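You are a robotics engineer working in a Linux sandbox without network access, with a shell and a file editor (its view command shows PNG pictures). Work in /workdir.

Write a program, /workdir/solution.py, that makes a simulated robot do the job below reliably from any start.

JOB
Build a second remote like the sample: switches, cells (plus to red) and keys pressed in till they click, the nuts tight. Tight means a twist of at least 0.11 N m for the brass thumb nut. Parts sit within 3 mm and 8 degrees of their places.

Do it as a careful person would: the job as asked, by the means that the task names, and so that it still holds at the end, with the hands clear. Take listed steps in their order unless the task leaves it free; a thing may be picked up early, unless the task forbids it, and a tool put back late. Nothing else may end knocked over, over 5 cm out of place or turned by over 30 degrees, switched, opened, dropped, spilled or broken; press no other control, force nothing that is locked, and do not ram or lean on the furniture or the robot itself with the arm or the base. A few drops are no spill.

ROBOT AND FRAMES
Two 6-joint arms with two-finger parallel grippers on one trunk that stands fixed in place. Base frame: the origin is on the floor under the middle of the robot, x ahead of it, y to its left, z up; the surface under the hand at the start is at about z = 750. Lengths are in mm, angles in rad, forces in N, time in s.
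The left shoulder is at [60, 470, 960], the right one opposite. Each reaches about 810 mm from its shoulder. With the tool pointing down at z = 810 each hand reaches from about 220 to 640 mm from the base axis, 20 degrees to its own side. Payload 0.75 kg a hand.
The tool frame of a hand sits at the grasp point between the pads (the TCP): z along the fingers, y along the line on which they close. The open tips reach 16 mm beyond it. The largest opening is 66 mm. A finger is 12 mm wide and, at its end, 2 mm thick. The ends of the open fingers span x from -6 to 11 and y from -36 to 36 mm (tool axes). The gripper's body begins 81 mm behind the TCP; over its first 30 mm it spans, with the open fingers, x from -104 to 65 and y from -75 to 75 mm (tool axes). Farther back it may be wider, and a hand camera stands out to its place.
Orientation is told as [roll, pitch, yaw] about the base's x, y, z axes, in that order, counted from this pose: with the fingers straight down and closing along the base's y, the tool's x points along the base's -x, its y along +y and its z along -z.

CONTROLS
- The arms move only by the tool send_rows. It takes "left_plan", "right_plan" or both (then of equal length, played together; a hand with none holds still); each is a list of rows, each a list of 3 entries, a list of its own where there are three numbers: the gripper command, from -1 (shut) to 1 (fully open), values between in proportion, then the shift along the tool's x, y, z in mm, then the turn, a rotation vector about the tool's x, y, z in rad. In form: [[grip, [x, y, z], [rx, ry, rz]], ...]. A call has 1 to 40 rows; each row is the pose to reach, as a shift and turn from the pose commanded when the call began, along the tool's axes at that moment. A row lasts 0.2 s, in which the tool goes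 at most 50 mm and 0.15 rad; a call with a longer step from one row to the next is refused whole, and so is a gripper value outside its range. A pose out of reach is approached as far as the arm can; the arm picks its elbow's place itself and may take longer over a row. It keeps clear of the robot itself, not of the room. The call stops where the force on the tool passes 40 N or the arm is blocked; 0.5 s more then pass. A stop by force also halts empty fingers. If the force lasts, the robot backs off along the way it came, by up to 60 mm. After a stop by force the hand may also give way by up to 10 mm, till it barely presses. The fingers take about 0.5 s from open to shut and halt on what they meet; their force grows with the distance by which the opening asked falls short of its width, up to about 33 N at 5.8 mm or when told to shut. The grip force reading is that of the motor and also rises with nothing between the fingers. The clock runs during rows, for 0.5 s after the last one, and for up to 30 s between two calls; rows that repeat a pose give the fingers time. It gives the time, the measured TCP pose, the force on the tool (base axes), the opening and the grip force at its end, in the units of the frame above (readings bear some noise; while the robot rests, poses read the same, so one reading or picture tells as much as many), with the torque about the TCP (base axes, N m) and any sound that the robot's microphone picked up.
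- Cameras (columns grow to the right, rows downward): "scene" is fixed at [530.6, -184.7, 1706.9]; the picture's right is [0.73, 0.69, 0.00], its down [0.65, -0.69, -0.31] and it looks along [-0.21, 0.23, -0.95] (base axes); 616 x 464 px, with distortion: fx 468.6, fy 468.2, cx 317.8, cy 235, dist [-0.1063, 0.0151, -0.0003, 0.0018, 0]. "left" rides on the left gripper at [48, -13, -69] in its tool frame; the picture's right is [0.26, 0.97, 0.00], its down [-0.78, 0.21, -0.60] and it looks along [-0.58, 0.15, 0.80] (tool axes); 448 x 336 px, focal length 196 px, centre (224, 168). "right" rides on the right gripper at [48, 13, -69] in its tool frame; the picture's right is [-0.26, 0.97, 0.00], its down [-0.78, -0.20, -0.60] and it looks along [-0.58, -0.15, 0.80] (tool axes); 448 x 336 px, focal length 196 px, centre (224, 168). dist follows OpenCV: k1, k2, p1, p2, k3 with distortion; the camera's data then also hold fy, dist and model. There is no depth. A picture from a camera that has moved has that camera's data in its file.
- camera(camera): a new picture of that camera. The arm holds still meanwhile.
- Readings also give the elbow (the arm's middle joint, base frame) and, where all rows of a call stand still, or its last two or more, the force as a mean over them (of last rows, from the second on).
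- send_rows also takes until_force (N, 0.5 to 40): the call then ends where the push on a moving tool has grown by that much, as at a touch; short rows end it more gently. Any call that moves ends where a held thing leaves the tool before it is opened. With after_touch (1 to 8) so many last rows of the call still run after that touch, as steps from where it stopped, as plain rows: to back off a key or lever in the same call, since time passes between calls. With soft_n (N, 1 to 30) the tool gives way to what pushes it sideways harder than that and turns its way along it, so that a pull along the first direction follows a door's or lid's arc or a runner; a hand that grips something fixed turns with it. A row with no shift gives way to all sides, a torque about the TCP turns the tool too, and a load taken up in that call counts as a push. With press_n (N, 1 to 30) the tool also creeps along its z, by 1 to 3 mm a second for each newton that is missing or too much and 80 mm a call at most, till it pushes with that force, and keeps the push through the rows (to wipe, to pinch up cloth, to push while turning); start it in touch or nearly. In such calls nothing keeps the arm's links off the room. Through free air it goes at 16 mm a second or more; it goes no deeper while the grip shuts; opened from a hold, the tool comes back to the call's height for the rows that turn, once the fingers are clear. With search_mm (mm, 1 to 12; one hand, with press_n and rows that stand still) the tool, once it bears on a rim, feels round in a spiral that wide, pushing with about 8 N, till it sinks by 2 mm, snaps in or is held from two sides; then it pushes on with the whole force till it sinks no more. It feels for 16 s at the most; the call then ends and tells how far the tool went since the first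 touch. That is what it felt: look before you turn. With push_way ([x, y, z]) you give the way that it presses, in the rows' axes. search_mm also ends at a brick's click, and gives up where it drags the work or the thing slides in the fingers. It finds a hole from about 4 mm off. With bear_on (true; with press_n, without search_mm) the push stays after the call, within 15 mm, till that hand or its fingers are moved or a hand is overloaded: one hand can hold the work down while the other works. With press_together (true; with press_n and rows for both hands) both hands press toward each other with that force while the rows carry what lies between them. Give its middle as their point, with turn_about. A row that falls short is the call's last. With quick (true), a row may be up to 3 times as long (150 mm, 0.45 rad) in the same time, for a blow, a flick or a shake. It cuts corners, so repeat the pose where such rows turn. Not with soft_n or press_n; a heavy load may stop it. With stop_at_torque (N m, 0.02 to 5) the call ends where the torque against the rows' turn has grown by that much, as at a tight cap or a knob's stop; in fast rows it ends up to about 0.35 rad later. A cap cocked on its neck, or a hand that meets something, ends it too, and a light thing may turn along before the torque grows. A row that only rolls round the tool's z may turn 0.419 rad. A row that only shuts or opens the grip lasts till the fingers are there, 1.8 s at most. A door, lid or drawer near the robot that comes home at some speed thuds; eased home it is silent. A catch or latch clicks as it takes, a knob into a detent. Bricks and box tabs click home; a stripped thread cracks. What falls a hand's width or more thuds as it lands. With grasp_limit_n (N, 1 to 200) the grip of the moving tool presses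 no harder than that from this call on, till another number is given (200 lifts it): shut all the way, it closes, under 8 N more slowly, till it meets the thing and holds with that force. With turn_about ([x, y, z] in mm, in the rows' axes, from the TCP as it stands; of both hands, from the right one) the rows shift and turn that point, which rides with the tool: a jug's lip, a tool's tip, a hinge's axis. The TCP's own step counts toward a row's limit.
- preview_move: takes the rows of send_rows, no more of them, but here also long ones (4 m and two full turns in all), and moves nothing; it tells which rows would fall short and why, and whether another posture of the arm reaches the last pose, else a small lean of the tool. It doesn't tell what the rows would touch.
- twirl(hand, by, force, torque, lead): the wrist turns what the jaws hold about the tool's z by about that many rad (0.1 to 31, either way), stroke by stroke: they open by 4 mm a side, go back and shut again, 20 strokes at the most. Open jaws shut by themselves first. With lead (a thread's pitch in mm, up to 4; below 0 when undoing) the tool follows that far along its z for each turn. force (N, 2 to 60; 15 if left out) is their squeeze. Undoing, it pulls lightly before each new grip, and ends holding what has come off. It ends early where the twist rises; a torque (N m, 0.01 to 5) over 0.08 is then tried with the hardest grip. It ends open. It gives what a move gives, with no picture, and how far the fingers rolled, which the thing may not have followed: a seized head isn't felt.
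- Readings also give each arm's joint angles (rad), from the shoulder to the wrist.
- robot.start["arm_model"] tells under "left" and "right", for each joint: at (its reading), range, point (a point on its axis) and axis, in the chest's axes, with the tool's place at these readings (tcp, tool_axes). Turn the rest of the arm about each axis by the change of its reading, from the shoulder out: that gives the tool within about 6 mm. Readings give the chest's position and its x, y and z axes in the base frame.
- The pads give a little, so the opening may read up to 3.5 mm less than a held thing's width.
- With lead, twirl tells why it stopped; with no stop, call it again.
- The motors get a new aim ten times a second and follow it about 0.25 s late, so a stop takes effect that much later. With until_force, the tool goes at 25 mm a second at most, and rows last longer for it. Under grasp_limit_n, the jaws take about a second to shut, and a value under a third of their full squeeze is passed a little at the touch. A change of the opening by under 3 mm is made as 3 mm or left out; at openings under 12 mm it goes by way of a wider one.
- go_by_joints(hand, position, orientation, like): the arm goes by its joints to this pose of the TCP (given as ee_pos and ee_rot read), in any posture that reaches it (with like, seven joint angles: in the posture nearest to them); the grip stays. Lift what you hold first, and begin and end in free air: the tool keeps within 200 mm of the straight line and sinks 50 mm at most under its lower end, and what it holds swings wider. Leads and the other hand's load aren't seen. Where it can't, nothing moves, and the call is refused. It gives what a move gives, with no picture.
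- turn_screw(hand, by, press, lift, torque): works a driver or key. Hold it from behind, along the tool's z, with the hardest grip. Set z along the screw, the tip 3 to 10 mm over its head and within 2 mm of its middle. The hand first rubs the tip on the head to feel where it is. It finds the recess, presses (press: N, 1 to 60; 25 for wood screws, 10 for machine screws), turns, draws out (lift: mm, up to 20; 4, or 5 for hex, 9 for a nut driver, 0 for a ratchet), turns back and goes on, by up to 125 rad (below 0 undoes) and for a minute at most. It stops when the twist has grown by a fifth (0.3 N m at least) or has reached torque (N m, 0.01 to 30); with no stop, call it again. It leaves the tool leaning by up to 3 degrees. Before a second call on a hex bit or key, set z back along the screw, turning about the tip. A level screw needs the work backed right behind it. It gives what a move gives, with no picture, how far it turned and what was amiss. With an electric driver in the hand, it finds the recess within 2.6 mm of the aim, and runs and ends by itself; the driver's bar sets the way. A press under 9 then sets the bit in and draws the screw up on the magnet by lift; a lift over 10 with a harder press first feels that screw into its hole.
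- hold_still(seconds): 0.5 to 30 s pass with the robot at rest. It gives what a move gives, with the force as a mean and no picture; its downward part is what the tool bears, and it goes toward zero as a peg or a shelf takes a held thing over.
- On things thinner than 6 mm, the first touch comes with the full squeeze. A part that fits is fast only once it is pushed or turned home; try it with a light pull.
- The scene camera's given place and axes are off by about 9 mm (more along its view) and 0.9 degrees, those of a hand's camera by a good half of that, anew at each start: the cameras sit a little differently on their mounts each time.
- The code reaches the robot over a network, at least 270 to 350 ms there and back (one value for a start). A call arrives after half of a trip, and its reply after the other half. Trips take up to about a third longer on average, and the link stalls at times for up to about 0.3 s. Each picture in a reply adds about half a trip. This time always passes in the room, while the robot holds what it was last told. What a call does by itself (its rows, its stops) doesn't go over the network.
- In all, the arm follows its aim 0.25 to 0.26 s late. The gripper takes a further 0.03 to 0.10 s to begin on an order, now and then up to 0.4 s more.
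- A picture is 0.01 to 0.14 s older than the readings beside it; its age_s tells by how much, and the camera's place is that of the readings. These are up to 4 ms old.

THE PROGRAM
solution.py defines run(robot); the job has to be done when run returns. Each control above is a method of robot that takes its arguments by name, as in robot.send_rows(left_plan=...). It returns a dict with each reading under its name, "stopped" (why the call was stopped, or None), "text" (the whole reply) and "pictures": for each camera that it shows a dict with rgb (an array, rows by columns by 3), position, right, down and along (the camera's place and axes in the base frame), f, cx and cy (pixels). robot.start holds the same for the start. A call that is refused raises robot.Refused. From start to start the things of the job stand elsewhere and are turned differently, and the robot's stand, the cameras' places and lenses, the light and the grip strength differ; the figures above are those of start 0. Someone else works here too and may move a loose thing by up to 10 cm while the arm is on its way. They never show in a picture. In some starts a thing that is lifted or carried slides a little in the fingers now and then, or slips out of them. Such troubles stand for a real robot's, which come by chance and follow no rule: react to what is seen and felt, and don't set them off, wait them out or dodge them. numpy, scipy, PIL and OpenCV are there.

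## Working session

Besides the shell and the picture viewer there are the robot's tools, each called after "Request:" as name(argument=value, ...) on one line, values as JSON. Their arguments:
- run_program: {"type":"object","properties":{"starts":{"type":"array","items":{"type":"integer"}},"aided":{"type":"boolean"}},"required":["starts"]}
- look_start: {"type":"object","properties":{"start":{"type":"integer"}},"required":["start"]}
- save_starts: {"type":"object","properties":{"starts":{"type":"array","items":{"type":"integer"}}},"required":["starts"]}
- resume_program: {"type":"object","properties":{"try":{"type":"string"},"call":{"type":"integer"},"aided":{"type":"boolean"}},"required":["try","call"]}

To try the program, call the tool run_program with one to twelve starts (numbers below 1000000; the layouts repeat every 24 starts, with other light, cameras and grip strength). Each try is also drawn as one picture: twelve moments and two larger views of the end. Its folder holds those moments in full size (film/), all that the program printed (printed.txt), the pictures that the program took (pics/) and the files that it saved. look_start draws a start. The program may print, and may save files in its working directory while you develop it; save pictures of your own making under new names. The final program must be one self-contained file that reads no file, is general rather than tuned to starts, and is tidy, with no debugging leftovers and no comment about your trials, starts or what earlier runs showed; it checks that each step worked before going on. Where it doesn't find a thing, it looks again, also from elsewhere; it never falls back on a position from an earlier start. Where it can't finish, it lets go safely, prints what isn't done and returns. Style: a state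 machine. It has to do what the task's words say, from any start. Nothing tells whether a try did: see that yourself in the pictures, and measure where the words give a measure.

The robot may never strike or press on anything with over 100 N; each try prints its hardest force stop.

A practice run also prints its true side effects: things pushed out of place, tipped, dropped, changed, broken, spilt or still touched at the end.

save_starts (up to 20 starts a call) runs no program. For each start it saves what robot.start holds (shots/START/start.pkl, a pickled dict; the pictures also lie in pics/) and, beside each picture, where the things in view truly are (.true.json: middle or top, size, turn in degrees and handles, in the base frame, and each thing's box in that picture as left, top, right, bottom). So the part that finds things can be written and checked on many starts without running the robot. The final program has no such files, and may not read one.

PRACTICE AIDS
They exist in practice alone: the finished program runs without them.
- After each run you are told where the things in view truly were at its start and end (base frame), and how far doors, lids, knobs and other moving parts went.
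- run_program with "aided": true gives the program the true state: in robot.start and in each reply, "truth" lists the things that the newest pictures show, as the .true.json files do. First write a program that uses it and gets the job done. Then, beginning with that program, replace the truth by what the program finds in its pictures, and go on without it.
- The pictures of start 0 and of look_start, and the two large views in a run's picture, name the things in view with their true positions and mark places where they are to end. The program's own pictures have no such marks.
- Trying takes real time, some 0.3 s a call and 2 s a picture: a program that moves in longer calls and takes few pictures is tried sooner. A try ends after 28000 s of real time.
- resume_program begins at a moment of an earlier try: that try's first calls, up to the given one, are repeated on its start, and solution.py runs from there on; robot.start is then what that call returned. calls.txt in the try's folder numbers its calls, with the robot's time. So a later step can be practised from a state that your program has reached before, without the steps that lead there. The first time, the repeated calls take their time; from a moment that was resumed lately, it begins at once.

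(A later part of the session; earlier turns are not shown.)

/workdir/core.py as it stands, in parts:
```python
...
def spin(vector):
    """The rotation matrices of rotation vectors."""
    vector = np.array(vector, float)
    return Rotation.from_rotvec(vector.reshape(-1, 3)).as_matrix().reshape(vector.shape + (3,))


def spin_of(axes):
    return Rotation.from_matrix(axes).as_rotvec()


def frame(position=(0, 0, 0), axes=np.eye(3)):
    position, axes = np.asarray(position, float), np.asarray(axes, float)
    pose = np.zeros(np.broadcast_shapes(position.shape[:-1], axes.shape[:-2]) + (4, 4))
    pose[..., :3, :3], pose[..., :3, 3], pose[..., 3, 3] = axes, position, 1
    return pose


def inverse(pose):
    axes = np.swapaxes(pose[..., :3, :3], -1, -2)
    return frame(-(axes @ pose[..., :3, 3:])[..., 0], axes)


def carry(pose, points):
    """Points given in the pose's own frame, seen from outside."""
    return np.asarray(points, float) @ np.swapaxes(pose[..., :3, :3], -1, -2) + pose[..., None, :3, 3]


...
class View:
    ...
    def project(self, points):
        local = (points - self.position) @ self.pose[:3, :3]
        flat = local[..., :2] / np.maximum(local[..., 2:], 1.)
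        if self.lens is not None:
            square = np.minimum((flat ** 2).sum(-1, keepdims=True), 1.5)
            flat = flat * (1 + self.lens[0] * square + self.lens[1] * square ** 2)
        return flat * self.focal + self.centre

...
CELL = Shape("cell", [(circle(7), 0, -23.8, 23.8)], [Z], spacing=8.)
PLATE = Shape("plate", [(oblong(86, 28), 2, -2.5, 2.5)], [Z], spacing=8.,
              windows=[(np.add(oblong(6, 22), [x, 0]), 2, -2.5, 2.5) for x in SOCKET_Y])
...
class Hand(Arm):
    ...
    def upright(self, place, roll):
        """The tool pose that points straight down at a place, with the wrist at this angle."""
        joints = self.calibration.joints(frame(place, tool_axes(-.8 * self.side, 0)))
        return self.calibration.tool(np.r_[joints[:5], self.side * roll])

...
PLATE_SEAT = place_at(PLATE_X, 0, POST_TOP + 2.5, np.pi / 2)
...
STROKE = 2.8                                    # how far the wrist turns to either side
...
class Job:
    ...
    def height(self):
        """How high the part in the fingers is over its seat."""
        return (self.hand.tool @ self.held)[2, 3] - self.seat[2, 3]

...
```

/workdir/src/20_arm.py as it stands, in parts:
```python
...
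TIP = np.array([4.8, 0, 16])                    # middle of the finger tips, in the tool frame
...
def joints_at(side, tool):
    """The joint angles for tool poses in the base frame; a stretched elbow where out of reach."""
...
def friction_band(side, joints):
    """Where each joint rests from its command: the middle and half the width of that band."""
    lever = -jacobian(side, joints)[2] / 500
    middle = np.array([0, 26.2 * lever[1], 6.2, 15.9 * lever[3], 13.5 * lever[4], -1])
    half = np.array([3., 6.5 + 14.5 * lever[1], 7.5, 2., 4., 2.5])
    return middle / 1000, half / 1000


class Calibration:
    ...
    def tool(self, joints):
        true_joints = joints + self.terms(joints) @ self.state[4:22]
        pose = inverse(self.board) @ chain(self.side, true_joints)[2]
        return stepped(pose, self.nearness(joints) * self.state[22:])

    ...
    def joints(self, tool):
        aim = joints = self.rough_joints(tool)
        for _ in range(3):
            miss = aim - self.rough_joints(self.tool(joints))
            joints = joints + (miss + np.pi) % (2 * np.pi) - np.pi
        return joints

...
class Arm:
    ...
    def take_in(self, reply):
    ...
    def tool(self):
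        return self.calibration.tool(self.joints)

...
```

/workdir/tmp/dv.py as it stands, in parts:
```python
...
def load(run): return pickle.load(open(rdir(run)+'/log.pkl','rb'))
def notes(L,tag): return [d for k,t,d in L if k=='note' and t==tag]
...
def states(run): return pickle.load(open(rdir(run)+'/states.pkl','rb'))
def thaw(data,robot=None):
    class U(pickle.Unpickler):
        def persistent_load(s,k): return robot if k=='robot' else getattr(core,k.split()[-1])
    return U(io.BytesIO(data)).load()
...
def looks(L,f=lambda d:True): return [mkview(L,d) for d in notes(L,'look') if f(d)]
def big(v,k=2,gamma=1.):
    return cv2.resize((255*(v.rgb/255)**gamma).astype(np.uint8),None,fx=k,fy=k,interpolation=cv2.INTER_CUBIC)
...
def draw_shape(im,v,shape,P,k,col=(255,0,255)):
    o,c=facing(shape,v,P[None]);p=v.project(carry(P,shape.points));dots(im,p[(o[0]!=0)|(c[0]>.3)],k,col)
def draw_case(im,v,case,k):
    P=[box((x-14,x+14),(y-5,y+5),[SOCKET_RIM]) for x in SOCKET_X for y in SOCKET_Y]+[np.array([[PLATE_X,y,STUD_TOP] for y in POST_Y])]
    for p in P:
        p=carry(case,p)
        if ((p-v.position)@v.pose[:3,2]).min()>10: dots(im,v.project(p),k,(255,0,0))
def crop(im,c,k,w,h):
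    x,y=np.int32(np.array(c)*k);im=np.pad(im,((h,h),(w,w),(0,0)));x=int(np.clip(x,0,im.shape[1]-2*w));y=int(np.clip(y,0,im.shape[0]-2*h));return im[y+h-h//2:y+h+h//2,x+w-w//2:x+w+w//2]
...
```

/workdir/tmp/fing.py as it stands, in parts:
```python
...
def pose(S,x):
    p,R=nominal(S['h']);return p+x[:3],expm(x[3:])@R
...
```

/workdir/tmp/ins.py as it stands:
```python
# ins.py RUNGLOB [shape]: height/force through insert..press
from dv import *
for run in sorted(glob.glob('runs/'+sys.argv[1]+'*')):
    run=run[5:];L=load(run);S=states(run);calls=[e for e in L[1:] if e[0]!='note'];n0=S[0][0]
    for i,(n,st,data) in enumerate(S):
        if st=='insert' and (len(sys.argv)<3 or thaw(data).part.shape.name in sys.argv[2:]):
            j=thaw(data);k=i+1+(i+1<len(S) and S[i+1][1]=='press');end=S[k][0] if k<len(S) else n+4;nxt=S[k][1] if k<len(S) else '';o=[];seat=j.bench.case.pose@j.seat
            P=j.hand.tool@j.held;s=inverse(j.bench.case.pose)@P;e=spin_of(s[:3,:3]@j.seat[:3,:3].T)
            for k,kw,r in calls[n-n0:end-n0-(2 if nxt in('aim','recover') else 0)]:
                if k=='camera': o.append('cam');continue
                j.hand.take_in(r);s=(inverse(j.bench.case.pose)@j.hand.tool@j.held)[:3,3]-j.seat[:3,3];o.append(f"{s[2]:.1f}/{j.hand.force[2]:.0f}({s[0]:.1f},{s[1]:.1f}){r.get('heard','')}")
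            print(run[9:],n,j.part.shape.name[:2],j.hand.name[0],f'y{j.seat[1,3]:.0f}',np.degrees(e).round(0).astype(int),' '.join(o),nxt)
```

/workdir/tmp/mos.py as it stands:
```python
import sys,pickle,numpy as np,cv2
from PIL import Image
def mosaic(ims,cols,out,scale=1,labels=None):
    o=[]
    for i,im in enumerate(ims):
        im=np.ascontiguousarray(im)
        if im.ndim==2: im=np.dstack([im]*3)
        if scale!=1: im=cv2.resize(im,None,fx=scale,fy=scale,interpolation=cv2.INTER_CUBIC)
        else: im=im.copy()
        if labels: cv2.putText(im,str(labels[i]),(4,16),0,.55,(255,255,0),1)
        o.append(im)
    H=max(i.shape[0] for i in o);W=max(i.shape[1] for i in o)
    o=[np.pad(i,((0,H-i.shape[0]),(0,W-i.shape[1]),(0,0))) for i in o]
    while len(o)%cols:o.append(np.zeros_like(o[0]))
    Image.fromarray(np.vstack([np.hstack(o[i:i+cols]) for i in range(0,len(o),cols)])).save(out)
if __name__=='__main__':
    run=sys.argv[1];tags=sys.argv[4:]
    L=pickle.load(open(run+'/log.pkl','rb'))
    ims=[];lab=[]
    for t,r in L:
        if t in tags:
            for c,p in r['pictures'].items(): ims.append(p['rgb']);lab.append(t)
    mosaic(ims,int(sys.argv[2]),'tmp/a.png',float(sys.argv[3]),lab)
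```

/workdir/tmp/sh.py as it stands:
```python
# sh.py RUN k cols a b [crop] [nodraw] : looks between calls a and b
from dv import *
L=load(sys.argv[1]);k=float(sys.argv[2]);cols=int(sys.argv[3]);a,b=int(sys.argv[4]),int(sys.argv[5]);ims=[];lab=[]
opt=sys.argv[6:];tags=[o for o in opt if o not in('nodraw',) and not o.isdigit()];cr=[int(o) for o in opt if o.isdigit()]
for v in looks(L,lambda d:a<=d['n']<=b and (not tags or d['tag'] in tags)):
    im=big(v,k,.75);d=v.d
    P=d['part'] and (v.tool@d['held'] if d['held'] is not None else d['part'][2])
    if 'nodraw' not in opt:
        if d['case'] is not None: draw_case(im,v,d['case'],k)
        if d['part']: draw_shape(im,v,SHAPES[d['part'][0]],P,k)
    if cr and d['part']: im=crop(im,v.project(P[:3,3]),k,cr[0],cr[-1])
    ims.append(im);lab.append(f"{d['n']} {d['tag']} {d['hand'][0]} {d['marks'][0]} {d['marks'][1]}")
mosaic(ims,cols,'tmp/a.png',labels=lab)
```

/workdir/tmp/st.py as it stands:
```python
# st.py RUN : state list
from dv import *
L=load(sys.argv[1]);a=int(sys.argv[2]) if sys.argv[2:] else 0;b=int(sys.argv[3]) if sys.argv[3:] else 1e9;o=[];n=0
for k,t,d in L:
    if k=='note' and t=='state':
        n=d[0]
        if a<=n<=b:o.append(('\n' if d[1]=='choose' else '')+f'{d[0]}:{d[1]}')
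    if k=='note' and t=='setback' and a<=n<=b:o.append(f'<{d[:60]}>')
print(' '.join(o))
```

```bash
cd /workdir && pkill -f "seq 1 200"; pkill -f "sleep 60"; sed -n '60,78p' tmp/mon.txt
python3 tmp/ins.py 022 key nut plate
```

```text
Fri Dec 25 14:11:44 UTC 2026
Mem:            3984        3706         171          13         333         278
USER       PID %CPU %MEM    VSZ   RSS TTY      STAT START   TIME COMMAND
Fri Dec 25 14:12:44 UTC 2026
Mem:            3984        3723         155          13         332         261
USER       PID %CPU %MEM    VSZ   RSS TTY      STAT START   TIME COMMAND
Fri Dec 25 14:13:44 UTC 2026
Mem:            3984        3708         179          13         324         276
USER       PID %CPU %MEM    VSZ   RSS TTY      STAT START   TIME COMMAND
0 805 pl l y0 [0 0 0] 9.9/1(0.2,0.7) 0.2/6(0.4,0.3) release
0 830 ke l y-51 [0 0 0] 0.3/1(-0.1,0.2) -0.6/1(-0.1,0.1) -1.0/14(0.1,0.1) -1.0/16(0.1,0.2) -1.0/19(-0.1,0.4) -1.1/23(-0.0,0.6) release
3 741 pl l y0 [0 0 0] 16.1/8(3.3,-1.6) aim
3 749 pl l y0 [0 0 0] 12.3/1(-0.8,0.9) 0.1/4(-1.8,1.7) release
3 775 ke l y-49 [0 0 0] 3.6/6(0.3,-0.3) aim
3 784 ke l y-49 [ 0  0 -1] 5.1/16(0.2,0.5) aim
3 794 ke l y-49 [0 0 1] 4.9/11(1.1,-0.5) aim
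3 800 ke l y-49 [0 0 0] 4.9/11(0.4,0.4) aim
3 806 ke l y-49 [ 0  0 -1] 5.0/10(-0.2,-0.6) aim
3 816 ke l y-49 [0 0 2] 3.1/3(0.8,-1.8) aim
3 826 ke l y-49 [ 0  0 -1] 4.9/12(0.3,1.2) recover
3 861 ke l y-49 [ 0  0 -1] 3.9/12(-0.3,-1.4) aim
3 869 ke l y-49 [0 0 2] 3.8/13(2.4,0.1) aim
3 875 ke l y-49 [ 0  0 -2] 4.0/14(-0.7,-0.5) aim
3 880 ke l y-49 [0 0 0] 3.9/14(-0.1,-0.6) aim
3 888 ke l y-49 [0 0 0] 4.0/11(-0.5,0.2) aim
3 898 ke l y-49 [0 0 1] 4.0/12(-0.0,-1.0) aim
3 908 ke l y-49 [0 0 0] 3.9/12(0.5,0.6) recover
4 637 pl r y0 [0 0 0] 9.1/1(-0.9,-0.8) 0.2/4(-1.2,-1.0) release
4 709 ke l y17 [0 0 0] 1.0/4(-0.3,0.7) 0.9/6(-0.2,0.6) -0.0/11(-0.1,0.7)snap release
4 734 ke r y-51 [0 0 0] 0.5/4(-0.4,-0.8) 0.5/5(-0.4,-0.8) -0.8/10(-0.6,-1.4)snap release
4 760 ke r y-17 [0 0 0] 3.5/3(0.3,0.3) aim
4 770 ke r y-17 [ 0  0 -1] 0.4/3(-1.1,-0.4) 0.3/3(-1.1,-0.3) -0.7/13(-0.9,-1.0)snap release
4 815 ke l y51 [0 0 0] 0.6/5(-0.3,0.3) 0.6/6(0.1,0.3) -0.4/14(0.0,0.3)snap release
4 847 nu r y-77 [0 0 0] 4.7/7(-0.1,-0.6) 4.4/6(-0.2,-0.2) release
4 1191 nu l y77 [0 0 0] 6.3/2(0.6,0.4) 4.4/7(0.3,0.5) release
5 654 pl r y0 [0 0 0] 11.8/1(-0.2,-0.4) 1.0/2(0.2,-0.8) release
5 687 ke l y-52 [0 0 0] 2.5/6(1.0,-0.9) 0.1/6(1.1,-1.0) -0.1/8(1.2,-0.9) -0.9/16(0.9,-0.5)snap release
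5 733 ke l y-18 [0 0 0] 1.2/1(0.4,-0.0) 0.7/4(0.2,-0.0) 0.1/9(-0.1,0.7)snap release
5 780 ke l y50 [0 0 0] 1.1/2(-0.5,0.4) 0.8/4(-0.6,0.5) 0.6/8(-0.7,0.6) -0.5/19(-0.8,1.0)snap release
5 870 ke l y16 [0 0 0] 1.1/3(-0.1,0.8) 0.9/5(0.1,0.5) 0.8/8(0.2,0.6) -0.2/17(-0.0,1.3)snap release
5 895 nu r y-77 [0 0 0] 10.3/9(1.6,0.6) aim
5 905 nu r y-77 [ 0  0 -2] 4.7/4(-0.3,0.2) 4.7/7(0.0,0.5) release
5 1233 nu l y77 [0 0 0] 7.0/3(0.6,0.0) 3.7/4(0.4,0.3) release
7 102 pl l y0 [0 0 0] 12.5/3(1.4,-0.1) -0.1/3(1.9,-0.8) release
7 130 nu l y-77 [0 0 0] 5.5/2(0.2,0.3) 4.7/6(0.7,0.2) release
```

View /workdir/runs/022_start4/film.png

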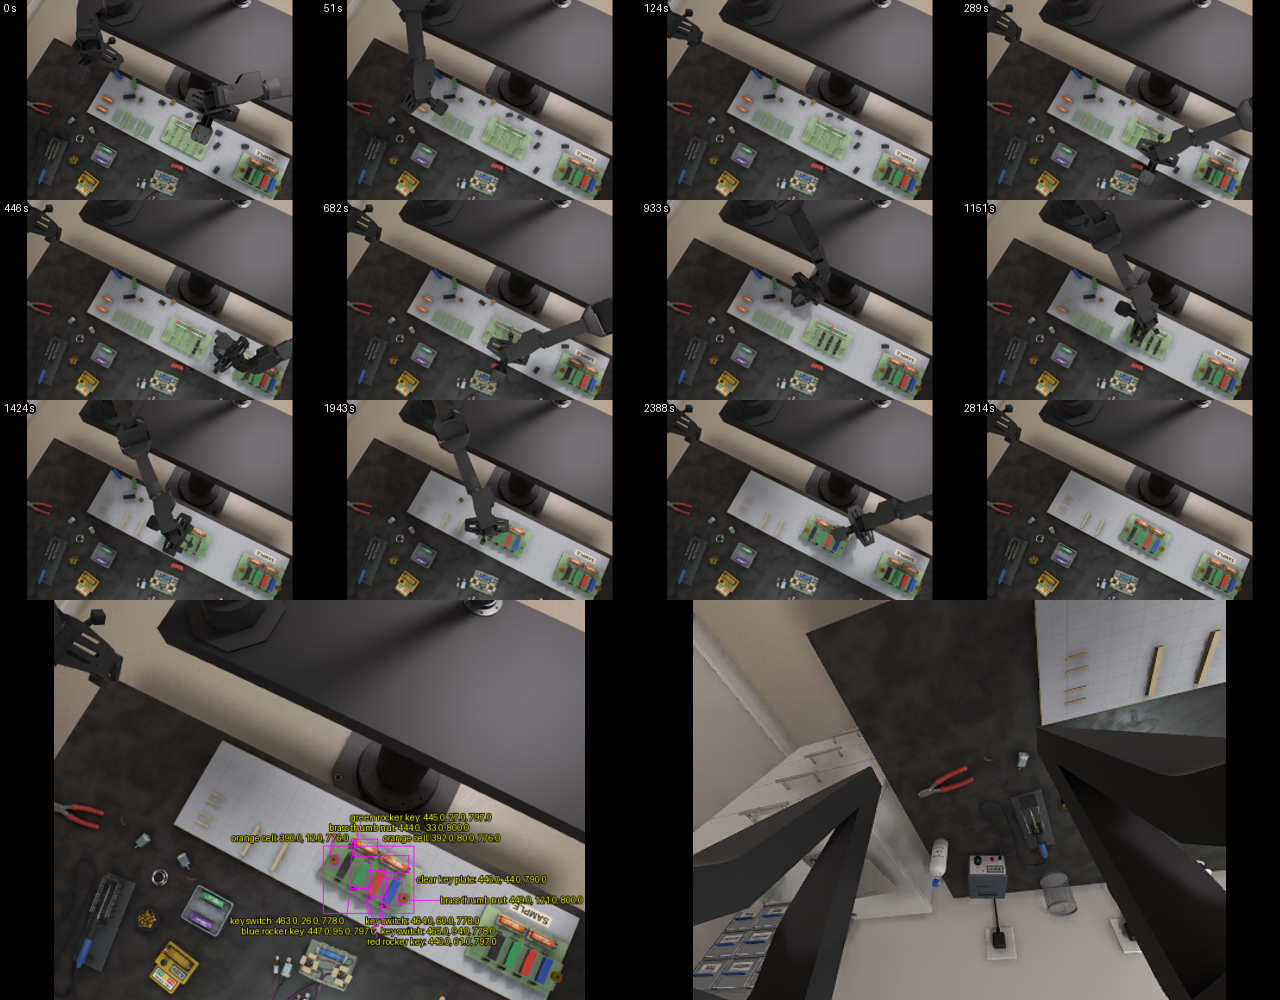

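```bash
cd /workdir && python3 tmp/st.py 022_start0 745 860; python3 tmp/st.py 022_start3 690 800; python3 tmp/sh.py 022_start0 1.5 2 780 815 inspect check_plate nodraw
```

```text
749:inspect 754:take 761:bring 763:aim 768:tilt_in 769:release 772:poke 781:record 
781:choose 781:inspect 785:take 795:bring 798:aim 805:insert 807:release 810:check_plate 814:record 
814:choose 814:inspect 818:take 826:bring 828:aim 830:insert 832:press 836:release 839:poke <poke: the key does not click in> 851:recover
700:bring 702:aim 706:tilt_in 707:release 710:poke 718:record 
718:choose 718:inspect 722:take 731:bring 734:aim 741:insert 744:aim 749:insert 751:release 754:check_plate 758:record 
758:choose 758:inspect 762:take 770:bring 772:aim 775:insert 778:aim 784:insert 787:aim 794:insert 797:aim 800:insert
```

View /workdir/tmp/a.png

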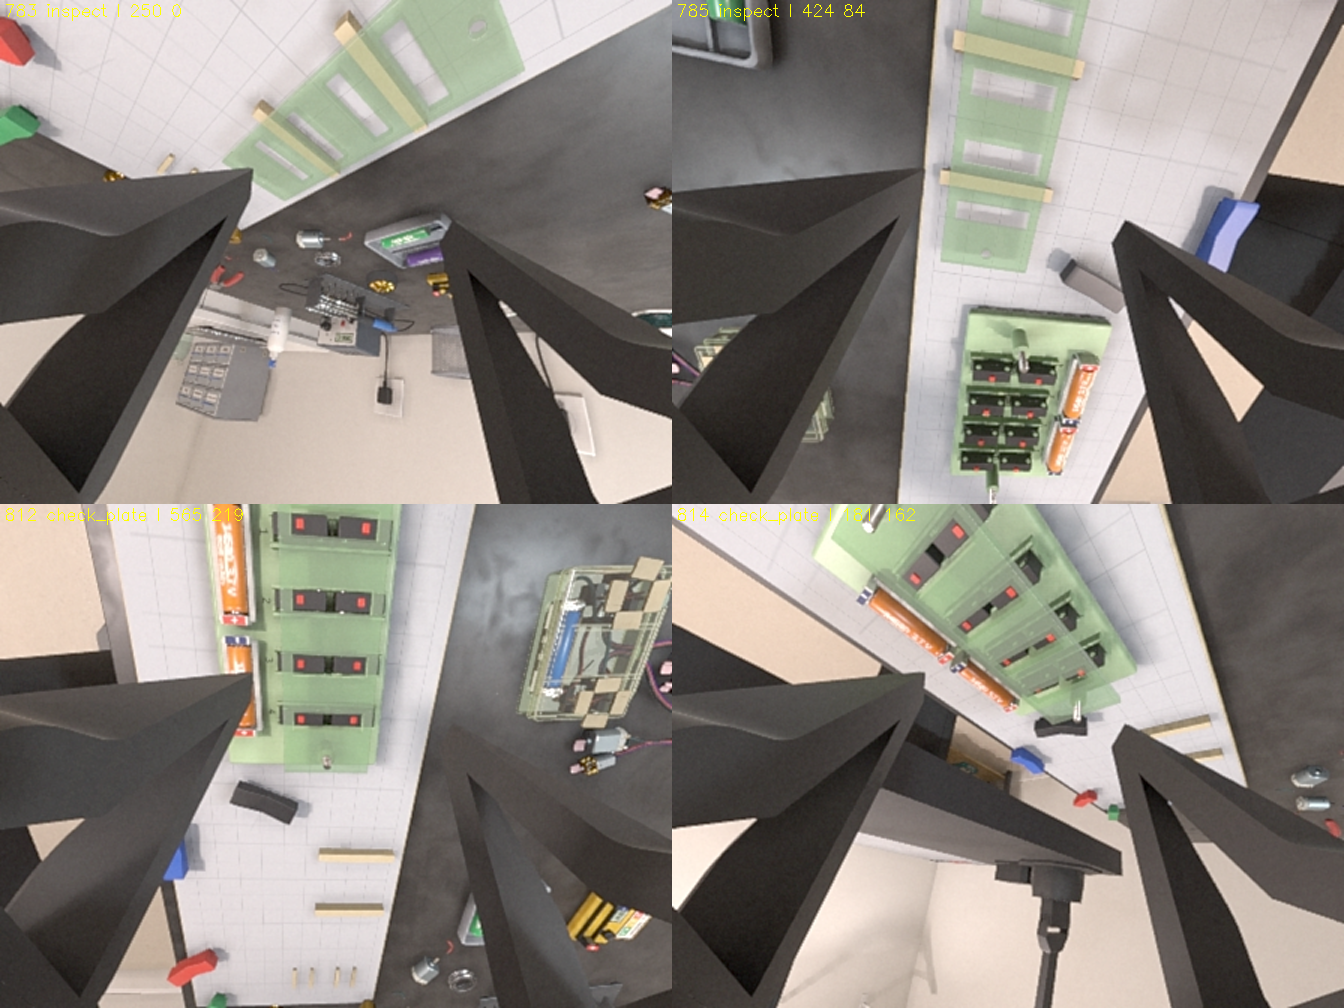

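```bash
cd /workdir && cat > tmp/h17.py <<'E'
from dv import *
ims=[];lab=[]
run=sys.argv[1];L=load(run);S=states(run)
for i,(n,st,data) in enumerate(S[:-1]):
    if st=='check_plate':
        j=thaw(S[i+1][2]);V=looks(L,lambda d:n<d['n']<=S[i+1][0])
        print(j.seat[:3,3],spin_of(j.seat[:3,:3]))
        for v in V:
            for P,col in ((j.bench.case.pose@j.seat,(255,0,255)),(j.bench.case.pose@PLATE_SEAT,(0,0,255))):
                im=big(v,3,.8);draw_shape(im,v,PLATE,P,3,col);ims.append(crop(im,v.project(P[:3,3]),3,700,600));lab.append('')
mosaic(ims,2,'tmp/a.png',labels=lab)
E
python3 tmp/h17.py 022_start3
```

```text
[16.46  1.74 31.01] [-0.    0.   -1.57]
```

View /workdir/tmp/a.png

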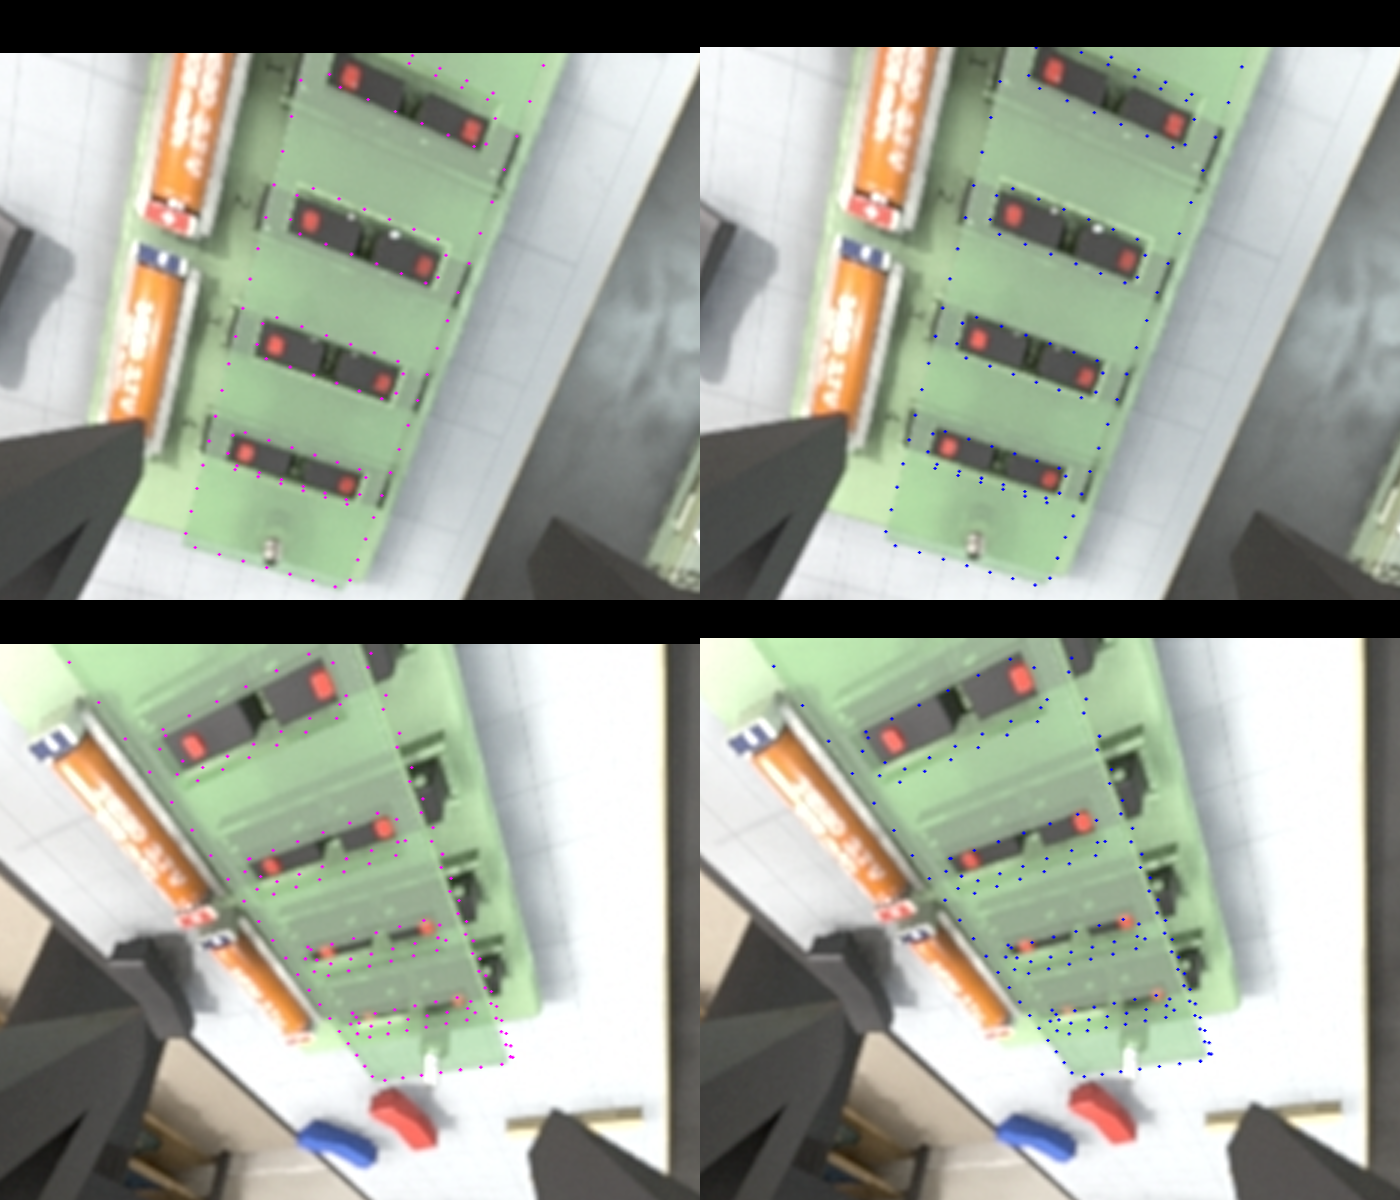

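```bash
cd /workdir && cat > tmp/h18.py <<'E'
from dv import *
for run in sorted(glob.glob('runs/'+sys.argv[1]+'*')):
    run=run[5:];L=load(run);S=states(run);calls=[e for e in L[1:] if e[0]!='note'];n0=S[0][0]
    for i,(n,st,data) in enumerate(S[:-1]):
        if st=='tilt_in':
            j=thaw(data);r=calls[n-n0][2];j.hand.take_in(r);P=inverse(j.bench.case.pose)@j.hand.tool@j.held;s=P[:3,3]-j.seat[:3,3]
            o=f"{run[9:]} {n} {j.hand.name[0]} {s.round(1)} tilt {P[2,0]:.2f} lean {j.hand.tool[2,0]:.2f} F {j.hand.force.round()} {r.get('heard','')} {S[i+1][1]}"
            if S[i+1][1]=='release' and S[i+2][1]=='poke':
                k=thaw(S[i+2][2])
                for c in calls[S[i+2][0]-n0:S[i+3][0]-n0][-6:-2]:
                    if c[0]=='send_rows': k.hand.take_in(c[2]);o+=f" {carry(k.hand.tool,[TIP])[0,2]-24.1:.1f}/{k.hand.force[2]:.0f}{c[2].get('heard','')}"
            print(o)
E
python3 tmp/h18.py 022; cat > tmp/h19.py <<'E'
from dv import *
for run in sys.argv[1:]:
    L=load(run);S=states(run);calls=[e for e in L[1:] if e[0]!='note'];n0=S[0][0]
    for i,(n,st,data) in enumerate(S[:-1]):
        if st in('turn_nut','tighten'):
            j=thaw(data);T=[];h=j.height();c=j.bench.case.pose;F=[]
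            for cl in calls[n-n0:S[i+1][0]-n0]: j.hand.take_in(cl[2]);T.append(round(j.hand.twist*100));F.append(j.hand.force[2])
            print(run[9:],n,st[:4],f'h{h:.1f}>{j.height():.1f} F{np.mean(F):.0f} case {c[0,3]:.0f},{c[1,3]:.0f},{c[1,0]:.2f} j5 {j.hand.joints[5]:.1f}',len(T),' '.join(map(str,T[-14:])),S[i+1][1])
        if st=='recover': print('recover')
E
python3 tmp/h19.py 022_start4 022_start5
```

```text
0 603 l [ 0.3 -2.7  4.9] tilt 0.00 lean -0.01 F [ 3. -4. -1.]  recover
0 630 l [ 1.1 -2.8  5.3] tilt 0.00 lean -0.01 F [ 2. -4. -1.]  recover
0 660 l [-0.2 -3.1  4.6] tilt 0.00 lean -0.01 F [ 2. -4. -1.]  release 6.1/-1 3.3/7 3.1/8 -0.9/12snap
0 711 l [ 0.8 -2.5  6.9] tilt 0.01 lean -0.01 F [ 1. -2.  2.]  recover
0 739 l [ 0.3 -3.   5.9] tilt 0.00 lean -0.01 F [ 1. -2.  2.]  recover
0 768 l [ 0.1 -2.6  4.6] tilt 0.01 lean -0.01 F [ 2. -3.  0.]  release 5.3/-1 2.4/6 1.8/6 -0.7/10snap
2 491 r [ 0.2  1.4 11.4] tilt -0.01 lean -0.01 F [-5. -8.  5.]  recover
2 523 l [0.7 0.6 4.8] tilt -0.00 lean -0.00 F [-4.  7.  3.]  recover
2 554 l [ 0.8 -0.1  4.2] tilt 0.01 lean -0.01 F [-4.  7.  4.]  release 5.5/-1 5.8/-0 2.3/6 -0.0/7snap
2 607 l [ 0.8 -2.5  9. ] tilt 0.00 lean -0.01 F [ 2. -3.  3.]  recover
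2 635 l [ 1.3 -0.1  8.8] tilt 0.01 lean -0.00 F [-4.  6.  7.]  recover
2 670 l [-0.9 -2.7  4.7] tilt -0.00 lean 0.00 F [ 3. -5. -0.]  release 5.8/-0 2.5/6 1.2/7snap
3 673 l [0.7 1.1 3.9] tilt 0.01 lean 0.08 F [-4.  4.  4.]  release 5.2/-1 2.7/6 0.3/6snap
3 706 l [1.2 0.8 4.3] tilt 0.01 lean 0.08 F [-5.  3.  4.]  release 4.7/0 2.3/6 0.4/6snap
4 513 r [1.5 1.1 9.5] tilt -0.01 lean 0.01 F [-5. -8.  4.]  recover
4 545 l [0.1 0.3 4.6] tilt 0.00 lean 0.01 F [-5.  6.  2.]  release 6.6/0 3.1/6 0.7/6snap
4 598 l [-0.6 -2.7  4.7] tilt 0.00 lean 0.00 F [ 3. -5. -0.]  release 4.6/0 3.8/7 2.0/6 -0.1/13snap
5 562 l [ 0.4 -1.9  4. ] tilt -0.00 lean 0.00 F [ 3. -5. -0.]  release 5.1/-0 2.9/6 2.0/6 -0.4/15snap
5 614 l [ 0.1 -1.3  4.1] tilt 0.00 lean -0.00 F [ 3. -4. -1.]  release 6.3/-1 3.2/6 2.9/6 0.3/10snap
recover
4 861 turn h4.3>3.0 F10 case 4,-4,0.02 j5 2.8 6 -2 1 4 2 0 3 swing_back
recover
4 884 turn h3.8>3.4 F8 case 3,-6,0.01 j5 2.8 6 2 1 5 2 3 4 swing_back
4 900 turn h3.1>2.0 F11 case 4,-7,0.00 j5 2.8 6 3 1 3 1 7 2 swing_back
4 917 turn h2.0>1.1 F10 case 4,-6,0.01 j5 2.8 6 3 0 1 2 2 3 swing_back
4 931 turn h0.9>-0.8 F9 case 4,-7,0.01 j5 2.8 71 5 4 7 3 2 3 4 7 2 2 4 1 3 5 swing_back
4 1012 turn h0.7>-0.8 F10 case 4,-6,0.00 j5 2.8 71 2 -1 1 4 2 2 3 4 5 1 4 1 3 2 swing_back
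4 1095 turn h0.0>-0.9 F9 case 5,-6,0.01 j5 1.3 52 4 3 4 2 5 5 3 5 10 9 6 10 11 13 tighten
4 1147 tigh h-0.9>21.2 F8 case 5,-6,0.01 j5 1.3 7 3 15 17 22 0 1 -1 record
4 1203 turn h4.4>3.4 F9 case 4,-5,-0.00 j5 -2.8 6 2 6 -2 5 3 7 swing_back
4 1217 turn h3.6>2.3 F10 case 5,-4,-0.01 j5 -2.8 6 2 4 4 3 3 4 swing_back
4 1231 turn h2.6>2.0 F8 case 5,-5,-0.01 j5 -2.8 6 3 2 2 5 2 6 swing_back
4 1245 turn h2.1>1.2 F8 case 5,-5,-0.01 j5 -2.8 6 3 4 5 5 4 5 swing_back
4 1259 turn h1.4>-0.1 F9 case 5,-5,-0.01 j5 -2.8 57 4 3 3 3 2 2 4 6 -1 3 7 3 8 5 swing_back
4 1327 turn h0.6>-0.2 F9 case 6,-6,-0.02 j5 -2.8 71 5 8 3 -4 1 5 6 2 3 4 6 2 2 3 swing_back
recover
4 1414 turn h0.1>-0.4 F8 case 7,-7,-0.03 j5 -1.2 51 3 3 6 1 2 4 8 7 2 10 6 8 13 19 tighten
4 1465 tigh h-0.4>24.1 F7 case 7,-7,-0.03 j5 -1.2 7 -5 18 17 17 -4 -2 -1 record
recover
5 918 turn h4.3>3.5 F8 case 10,-1,0.02 j5 -2.8 6 3 3 5 3 -1 4 swing_back
5 932 turn h3.5>3.5 F9 case 10,-1,0.02 j5 -2.8 6 -2 3 4 4 2 4 swing_back
5 948 turn h3.4>3.0 F9 case 11,-1,0.02 j5 -2.8 6 1 2 2 2 2 3 swing_back
5 963 turn h2.7>2.4 F11 case 10,-1,0.02 j5 -2.8 6 0 2 6 5 1 2 swing_back
recover
5 987 turn h1.4>0.7 F8 case 10,-1,0.02 j5 -2.8 57 3 3 0 3 5 2 2 7 1 2 -1 6 5 1 swing_back
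5 1052 turn h0.6>0.1 F8 case 10,0,0.01 j5 -2.8 71 3 2 0 4 -2 5 2 2 3 3 2 -1 1 2 swing_back
5 1134 turn h-0.1>-0.7 F8 case 10,-0,0.01 j5 -1.7 57 2 6 2 3 3 1 5 2 8 11 8 7 11 23 tighten
5 1191 tigh h-0.7>22.3 F6 case 10,-0,0.01 j5 -1.7 7 -3 18 18 19 -5 -1 4 record
5 1245 turn h4.4>3.9 F10 case 10,1,-0.01 j5 -2.8 6 2 2 7 2 5 2 swing_back
5 1259 turn h3.7>2.8 F8 case 11,1,-0.01 j5 -2.8 6 -1 0 1 2 2 1 swing_back
5 1273 turn h2.9>2.3 F9 case 11,1,-0.01 j5 -2.8 6 1 2 2 6 4 2 swing_back
5 1288 turn h2.2>1.7 F8 case 12,1,-0.02 j5 -2.8 6 2 4 3 1 4 -1 swing_back
5 1303 turn h1.6>0.9 F9 case 12,1,-0.03 j5 -2.8 36 5 4 4 5 1 1 2 7 2 3 0 4 1 3 swing_back
5 1347 turn h0.9>-0.1 F9 case 13,1,-0.03 j5 -2.8 71 1 3 -1 8 -2 2 8 3 6 1 2 5 4 4 swing_back
5 1426 turn h0.3>-0.5 F9 case 12,1,-0.03 j5 -1.5 55 4 2 0 1 0 5 0 4 9 1 4 3 12 11 tighten
5 1481 tigh h-0.5>-0.4 F14 case 12,1,-0.03 j5 -1.6 4 -7 5 9 9 turn_nut
5 1485 turn h-0.4>-0.6 F10 case 12,1,-0.03 j5 -1.7 3 -8 13 15 tighten
5 1488 tigh h-0.6>22.6 F7 case 12,1,-0.03 j5 -1.7 7 -3 15 19 20 -13 1 4 record
```

```bash
cd /workdir && cat > tmp/h20.py <<'E'
from dv import *
ims=[];lab=[]
for run,ns in (('022_start2',(491,607,635)),('022_start4',(513,)),('022_start0',(711,))):
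    L=load(run);S=states(run);calls=[e for e in L[1:] if e[0]!='note'];n0=S[0][0]
    for i,(n,st,data) in enumerate(S[:-1]):
        if st=='tilt_in' and n in ns:
            j=thaw(data);h=j.hand;k=calls[n-n0][1];rows=k[h.name+'_plan'];q0=h.joints.copy();cmd=h.command
            Q=np.array([joints_at(h.side,cmd@frame(r[1],spin(r[2]))) for r in rows]);h.take_in(calls[n-n0][2])
            print(run,n,len(rows),'q0',q0.round(2));print(' cmd-q last 7 rows',np.int32(1000*(Q[-7:]-h.joints)).T.tolist(),'band',np.int32(1000*np.array(friction_band(h.side,h.joints))).tolist())
            V=looks(L,lambda d:n-5<d['n']<=n+6)
            for v in V[-2:]:
                im=big(v,2,.8);P=v.tool@j.held;draw_shape(im,v,CELL,P,2);draw_case(im,v,v.d['case'],2);ims.append(crop(im,v.project(P[:3,3]),2,300,420));lab.append(f"{run[9:]} {v.d['n']} {v.d['tag']}")
mosaic(ims,5,'tmp/a.png',labels=lab)
E
python3 tmp/h20.py
```

```text
022_start2 491 24 q0 [ 1.04  0.94  0.91  0.03  1.29 -0.53]
 cmd-q last 7 rows [[-23, -17, -10, -4, 1, 1, 1], [-93, -70, -46, -20, 7, 7, 7], [177, 134, 88, 40, -11, -11, -11], [71, 50, 31, 13, -3, -3, -3], [-190, -144, -97, -49, 1, 1, 1], [-53, -36, -21, -7, 3, 3, 3]] band [[0, 29, 6, 0, 0, -1], [3, 23, 7, 2, 4, 2]]
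022_start2 607 22 q0 [ 0.94  0.65  1.48 -0.05  1.03 -0.61]
 cmd-q last 7 rows [[32, 23, 13, 4, -5, -5, -5], [40, 21, 2, -14, -31, -31, -31], [-148, -110, -72, -36, -1, -1, -1], [-83, -63, -40, -16, 9, 9, 9], [192, 141, 92, 43, -5, -5, -5], [69, 53, 35, 14, -8, -8, -8]] band [[0, 25, 6, 0, 0, -1], [3, 20, 7, 2, 4, 2]]
022_start2 635 23 q0 [ 0.95  0.67  1.45 -0.06  1.06 -0.59]
 cmd-q last 7 rows [[-26, -18, -10, -3, 4, 4, 4], [-50, -36, -22, -7, 7, 7, 7], [86, 62, 37, 12, -13, -13, -13], [84, 59, 36, 15, -4, -4, -4], [-123, -92, -61, -29, 2, 2, 2], [-80, -56, -35, -15, 3, 3, 3]] band [[0, 25, 6, 0, 0, -1], [3, 20, 7, 2, 4, 2]]
022_start4 513 23 q0 [0.95 1.08 0.63 0.04 1.46 2.5 ]
 cmd-q last 7 rows [[-30, -22, -13, -5, 2, 2, 2], [-143, -113, -79, -40, 3, 3, 3], [273, 213, 147, 72, -13, -13, -13], [96, 69, 44, 20, -1, -1, -1], [-247, -189, -128, -63, 8, 8, 8], [-64, -43, -24, -9, 3, 3, 3]] band [[0, 30, 6, 0, 0, -1], [3, 23, 7, 2, 4, 2]]
022_start0 711 22 q0 [ 0.8   0.43  1.88  0.02  0.82 -0.75]
 cmd-q last 7 rows [[47, 35, 23, 10, -2, -2, -2], [22, 8, -5, -18, -30, -30, -30], [-105, -77, -50, -23, 3, 3, 3], [-114, -89, -62, -33, 0, 0, 0], [162, 118, 75, 32, -9, -9, -9], [122, 97, 69, 38, 3, 3, 3]] band [[0, 21, 6, 0, 0, -1], [3, 18, 7, 2, 4, 2]]
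```

View /workdir/tmp/a.png

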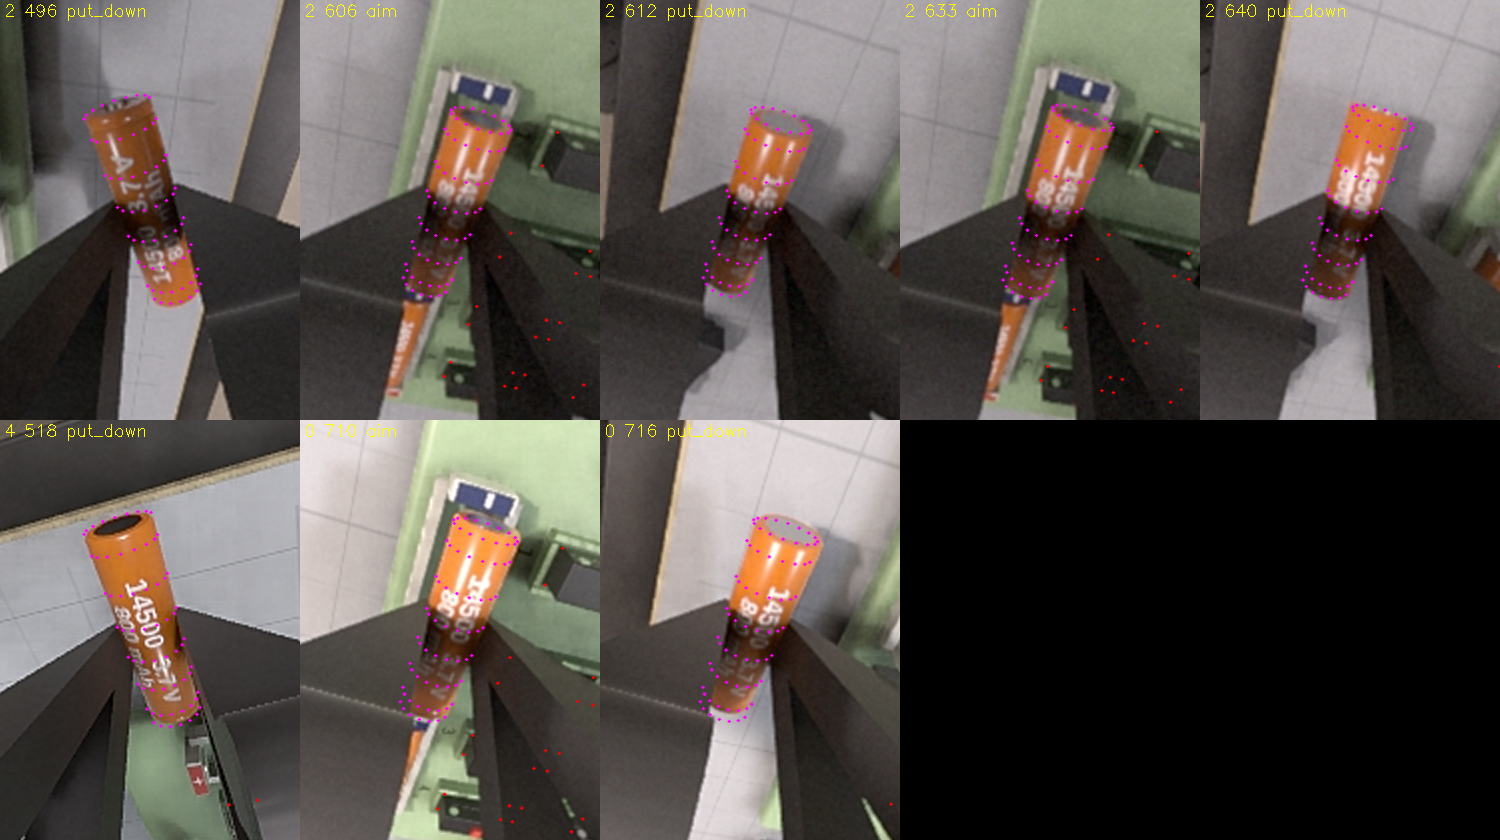

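```bash
cd /workdir && cat > tmp/h21.py <<'E'
from dv import *
ims=[];lab=[]
for run in sorted(glob.glob('runs/'+sys.argv[1]+'*')):
    run=run[5:];L=load(run);S=states(run);calls=[e for e in L[1:] if e[0]!='note'];n0=S[0][0];sb=iter(notes(L,'setback'))
    for i,(n,st,data) in enumerate(S[:-1]):
        if S[i+1][1]=='recover':
            msg=next(sb)
            if st not in('take','grip_nut') or 'plate' in msg: continue
            j=thaw(data);k=thaw(S[i+1][2]);h=k.hand;P=k.part.pose
            goal=P@k.plan.grip if st=='take' else h.upright(k.part.place+18*Z,STROKE)
            o=''
            for c in calls[n-n0:S[i+1][0]-n0]:
                if c[0]=='camera': o+=' cam';continue
                h.take_in(c[2]);d=(carry(h.tool,[TIP])-carry(goal,[TIP]))[0]@goal[:3,:3];o+=f' ({d[0]:.1f},{d[1]:.1f},{-d[2]:.1f})F{h.force[2]:.0f}w{h.opening:.0f}'
            print(run[9:],n,msg[:40],k.part.shape.name,h.name[0],P[:3,3].round(),'w',k.plan.width,k.plan.play,'z',goal[:3,2],o)
            v=looks(L,lambda d:n<d['n']<=S[i+1][0])[-1];im=big(v,3,.7);draw_shape(im,v,k.part.shape,P,3);ims.append(crop(im,v.project(P[:3,3]),3,330,330));lab.append(f'{run[9:]} {n}')
mosaic(ims,4,'tmp/a.png',labels=lab)
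E
python3 tmp/h21.py 022
```

```text
0 299 take: the switch is no longer under the  switch l [-79. -60.   8.] w 10.0 9.0 z [ 0. -0. -1.]  (-220.1,323.9,319.5)F-0w14 (1.5,-0.0,19.0)F-1w19 cam
0 349 take: the fingers missed the part switch l [-117.  102.    6.] w 16.0 9.0 z [-0.46 -0.02 -0.89]  (-9.1,-1.2,17.4)F-1w25 cam (-2.7,0.8,6.1)F1w25 (0.7,0.1,-0.1)F-1w25 (0.8,0.1,-0.1)F-0w0 (0.8,0.1,-0.1)F-0w25
2 125 take: the fingers do not get down round  switch r [122. -67.  -1.] w 10.0 9.0 z [-0.02  0.26 -0.96]  (4.4,-0.7,18.5)F-0w19 cam (1.5,-1.6,5.2)F-0w19 (-1.8,-1.4,2.8)F-1w19 (2.8,2.0,10.2)F2w19 (-0.3,-1.4,-1.7)F-1w19 (3.3,2.4,6.0)F-0w19 (2.5,2.5,4.8)F0w19
3 559 take: the fingers do not get down round  cell l [ -69. -279.    7.] w 14.0 5.0 z [ 0.08 -0.03 -1.  ]  (-189.0,-447.7,339.4)F-0w14 (0.2,-1.4,30.2)F2w19 (-1.8,-0.7,22.1)F-0w19 cam (-0.2,-0.0,6.2)F-1w19 (0.0,0.8,-1.3)F-0w19 (0.1,-0.1,-1.3)F-1w19 (-1.2,-0.1,-3.3)F3w19
3 626 take: the fingers do not get down round  cell l [  -9. -219.    7.] w 14.0 5.0 z [-0.03 -0.06 -1.  ]  (-345.4,242.6,345.9)F-1w66 (2.6,3.7,16.0)F-0w19 cam (-0.6,1.9,4.0)F-0w19 (1.9,-1.0,9.8)F-1w19 (0.4,0.5,6.5)F-1w19 (0.4,-1.2,-2.1)F-0w19 (-0.2,1.4,-1.4)F-0w19 (-0.7,1.2,-2.6)F-1w19
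4 871 grip_nut: the fingers do not get down ro nut r [ 20. -83.  45.] w 19.5 9.0 z [ 0.  0. -1.]  cam (-0.5,-0.5,7.0)F-1w24 (-0.4,0.2,-1.7)F-2w24 (-0.0,-0.2,1.1)F-1w24 (1.0,-0.5,2.9)F1w24
4 1402 grip_nut: the fingers do not get down ro nut l [25. 70. 41.] w 19.5 9.0 z [-0.  0. -1.]  cam (0.5,0.6,8.6)F-1w24 (1.4,0.1,0.2)F1w24 (0.7,-0.8,-1.5)F-0w24 (-0.8,-0.3,-3.3)F-0w24
5 973 grip_nut: the fingers do not get down ro nut l [ 28. -78.  43.] w 19.5 9.0 z [-0.  0. -1.]  cam (-0.5,0.2,4.7)F-1w24 (-0.7,0.1,5.7)F-0w24 (0.7,-0.5,-1.6)F-1w24 (0.8,-0.4,-1.4)F-0w24 (-0.6,0.1,-3.1)F-0w24
```

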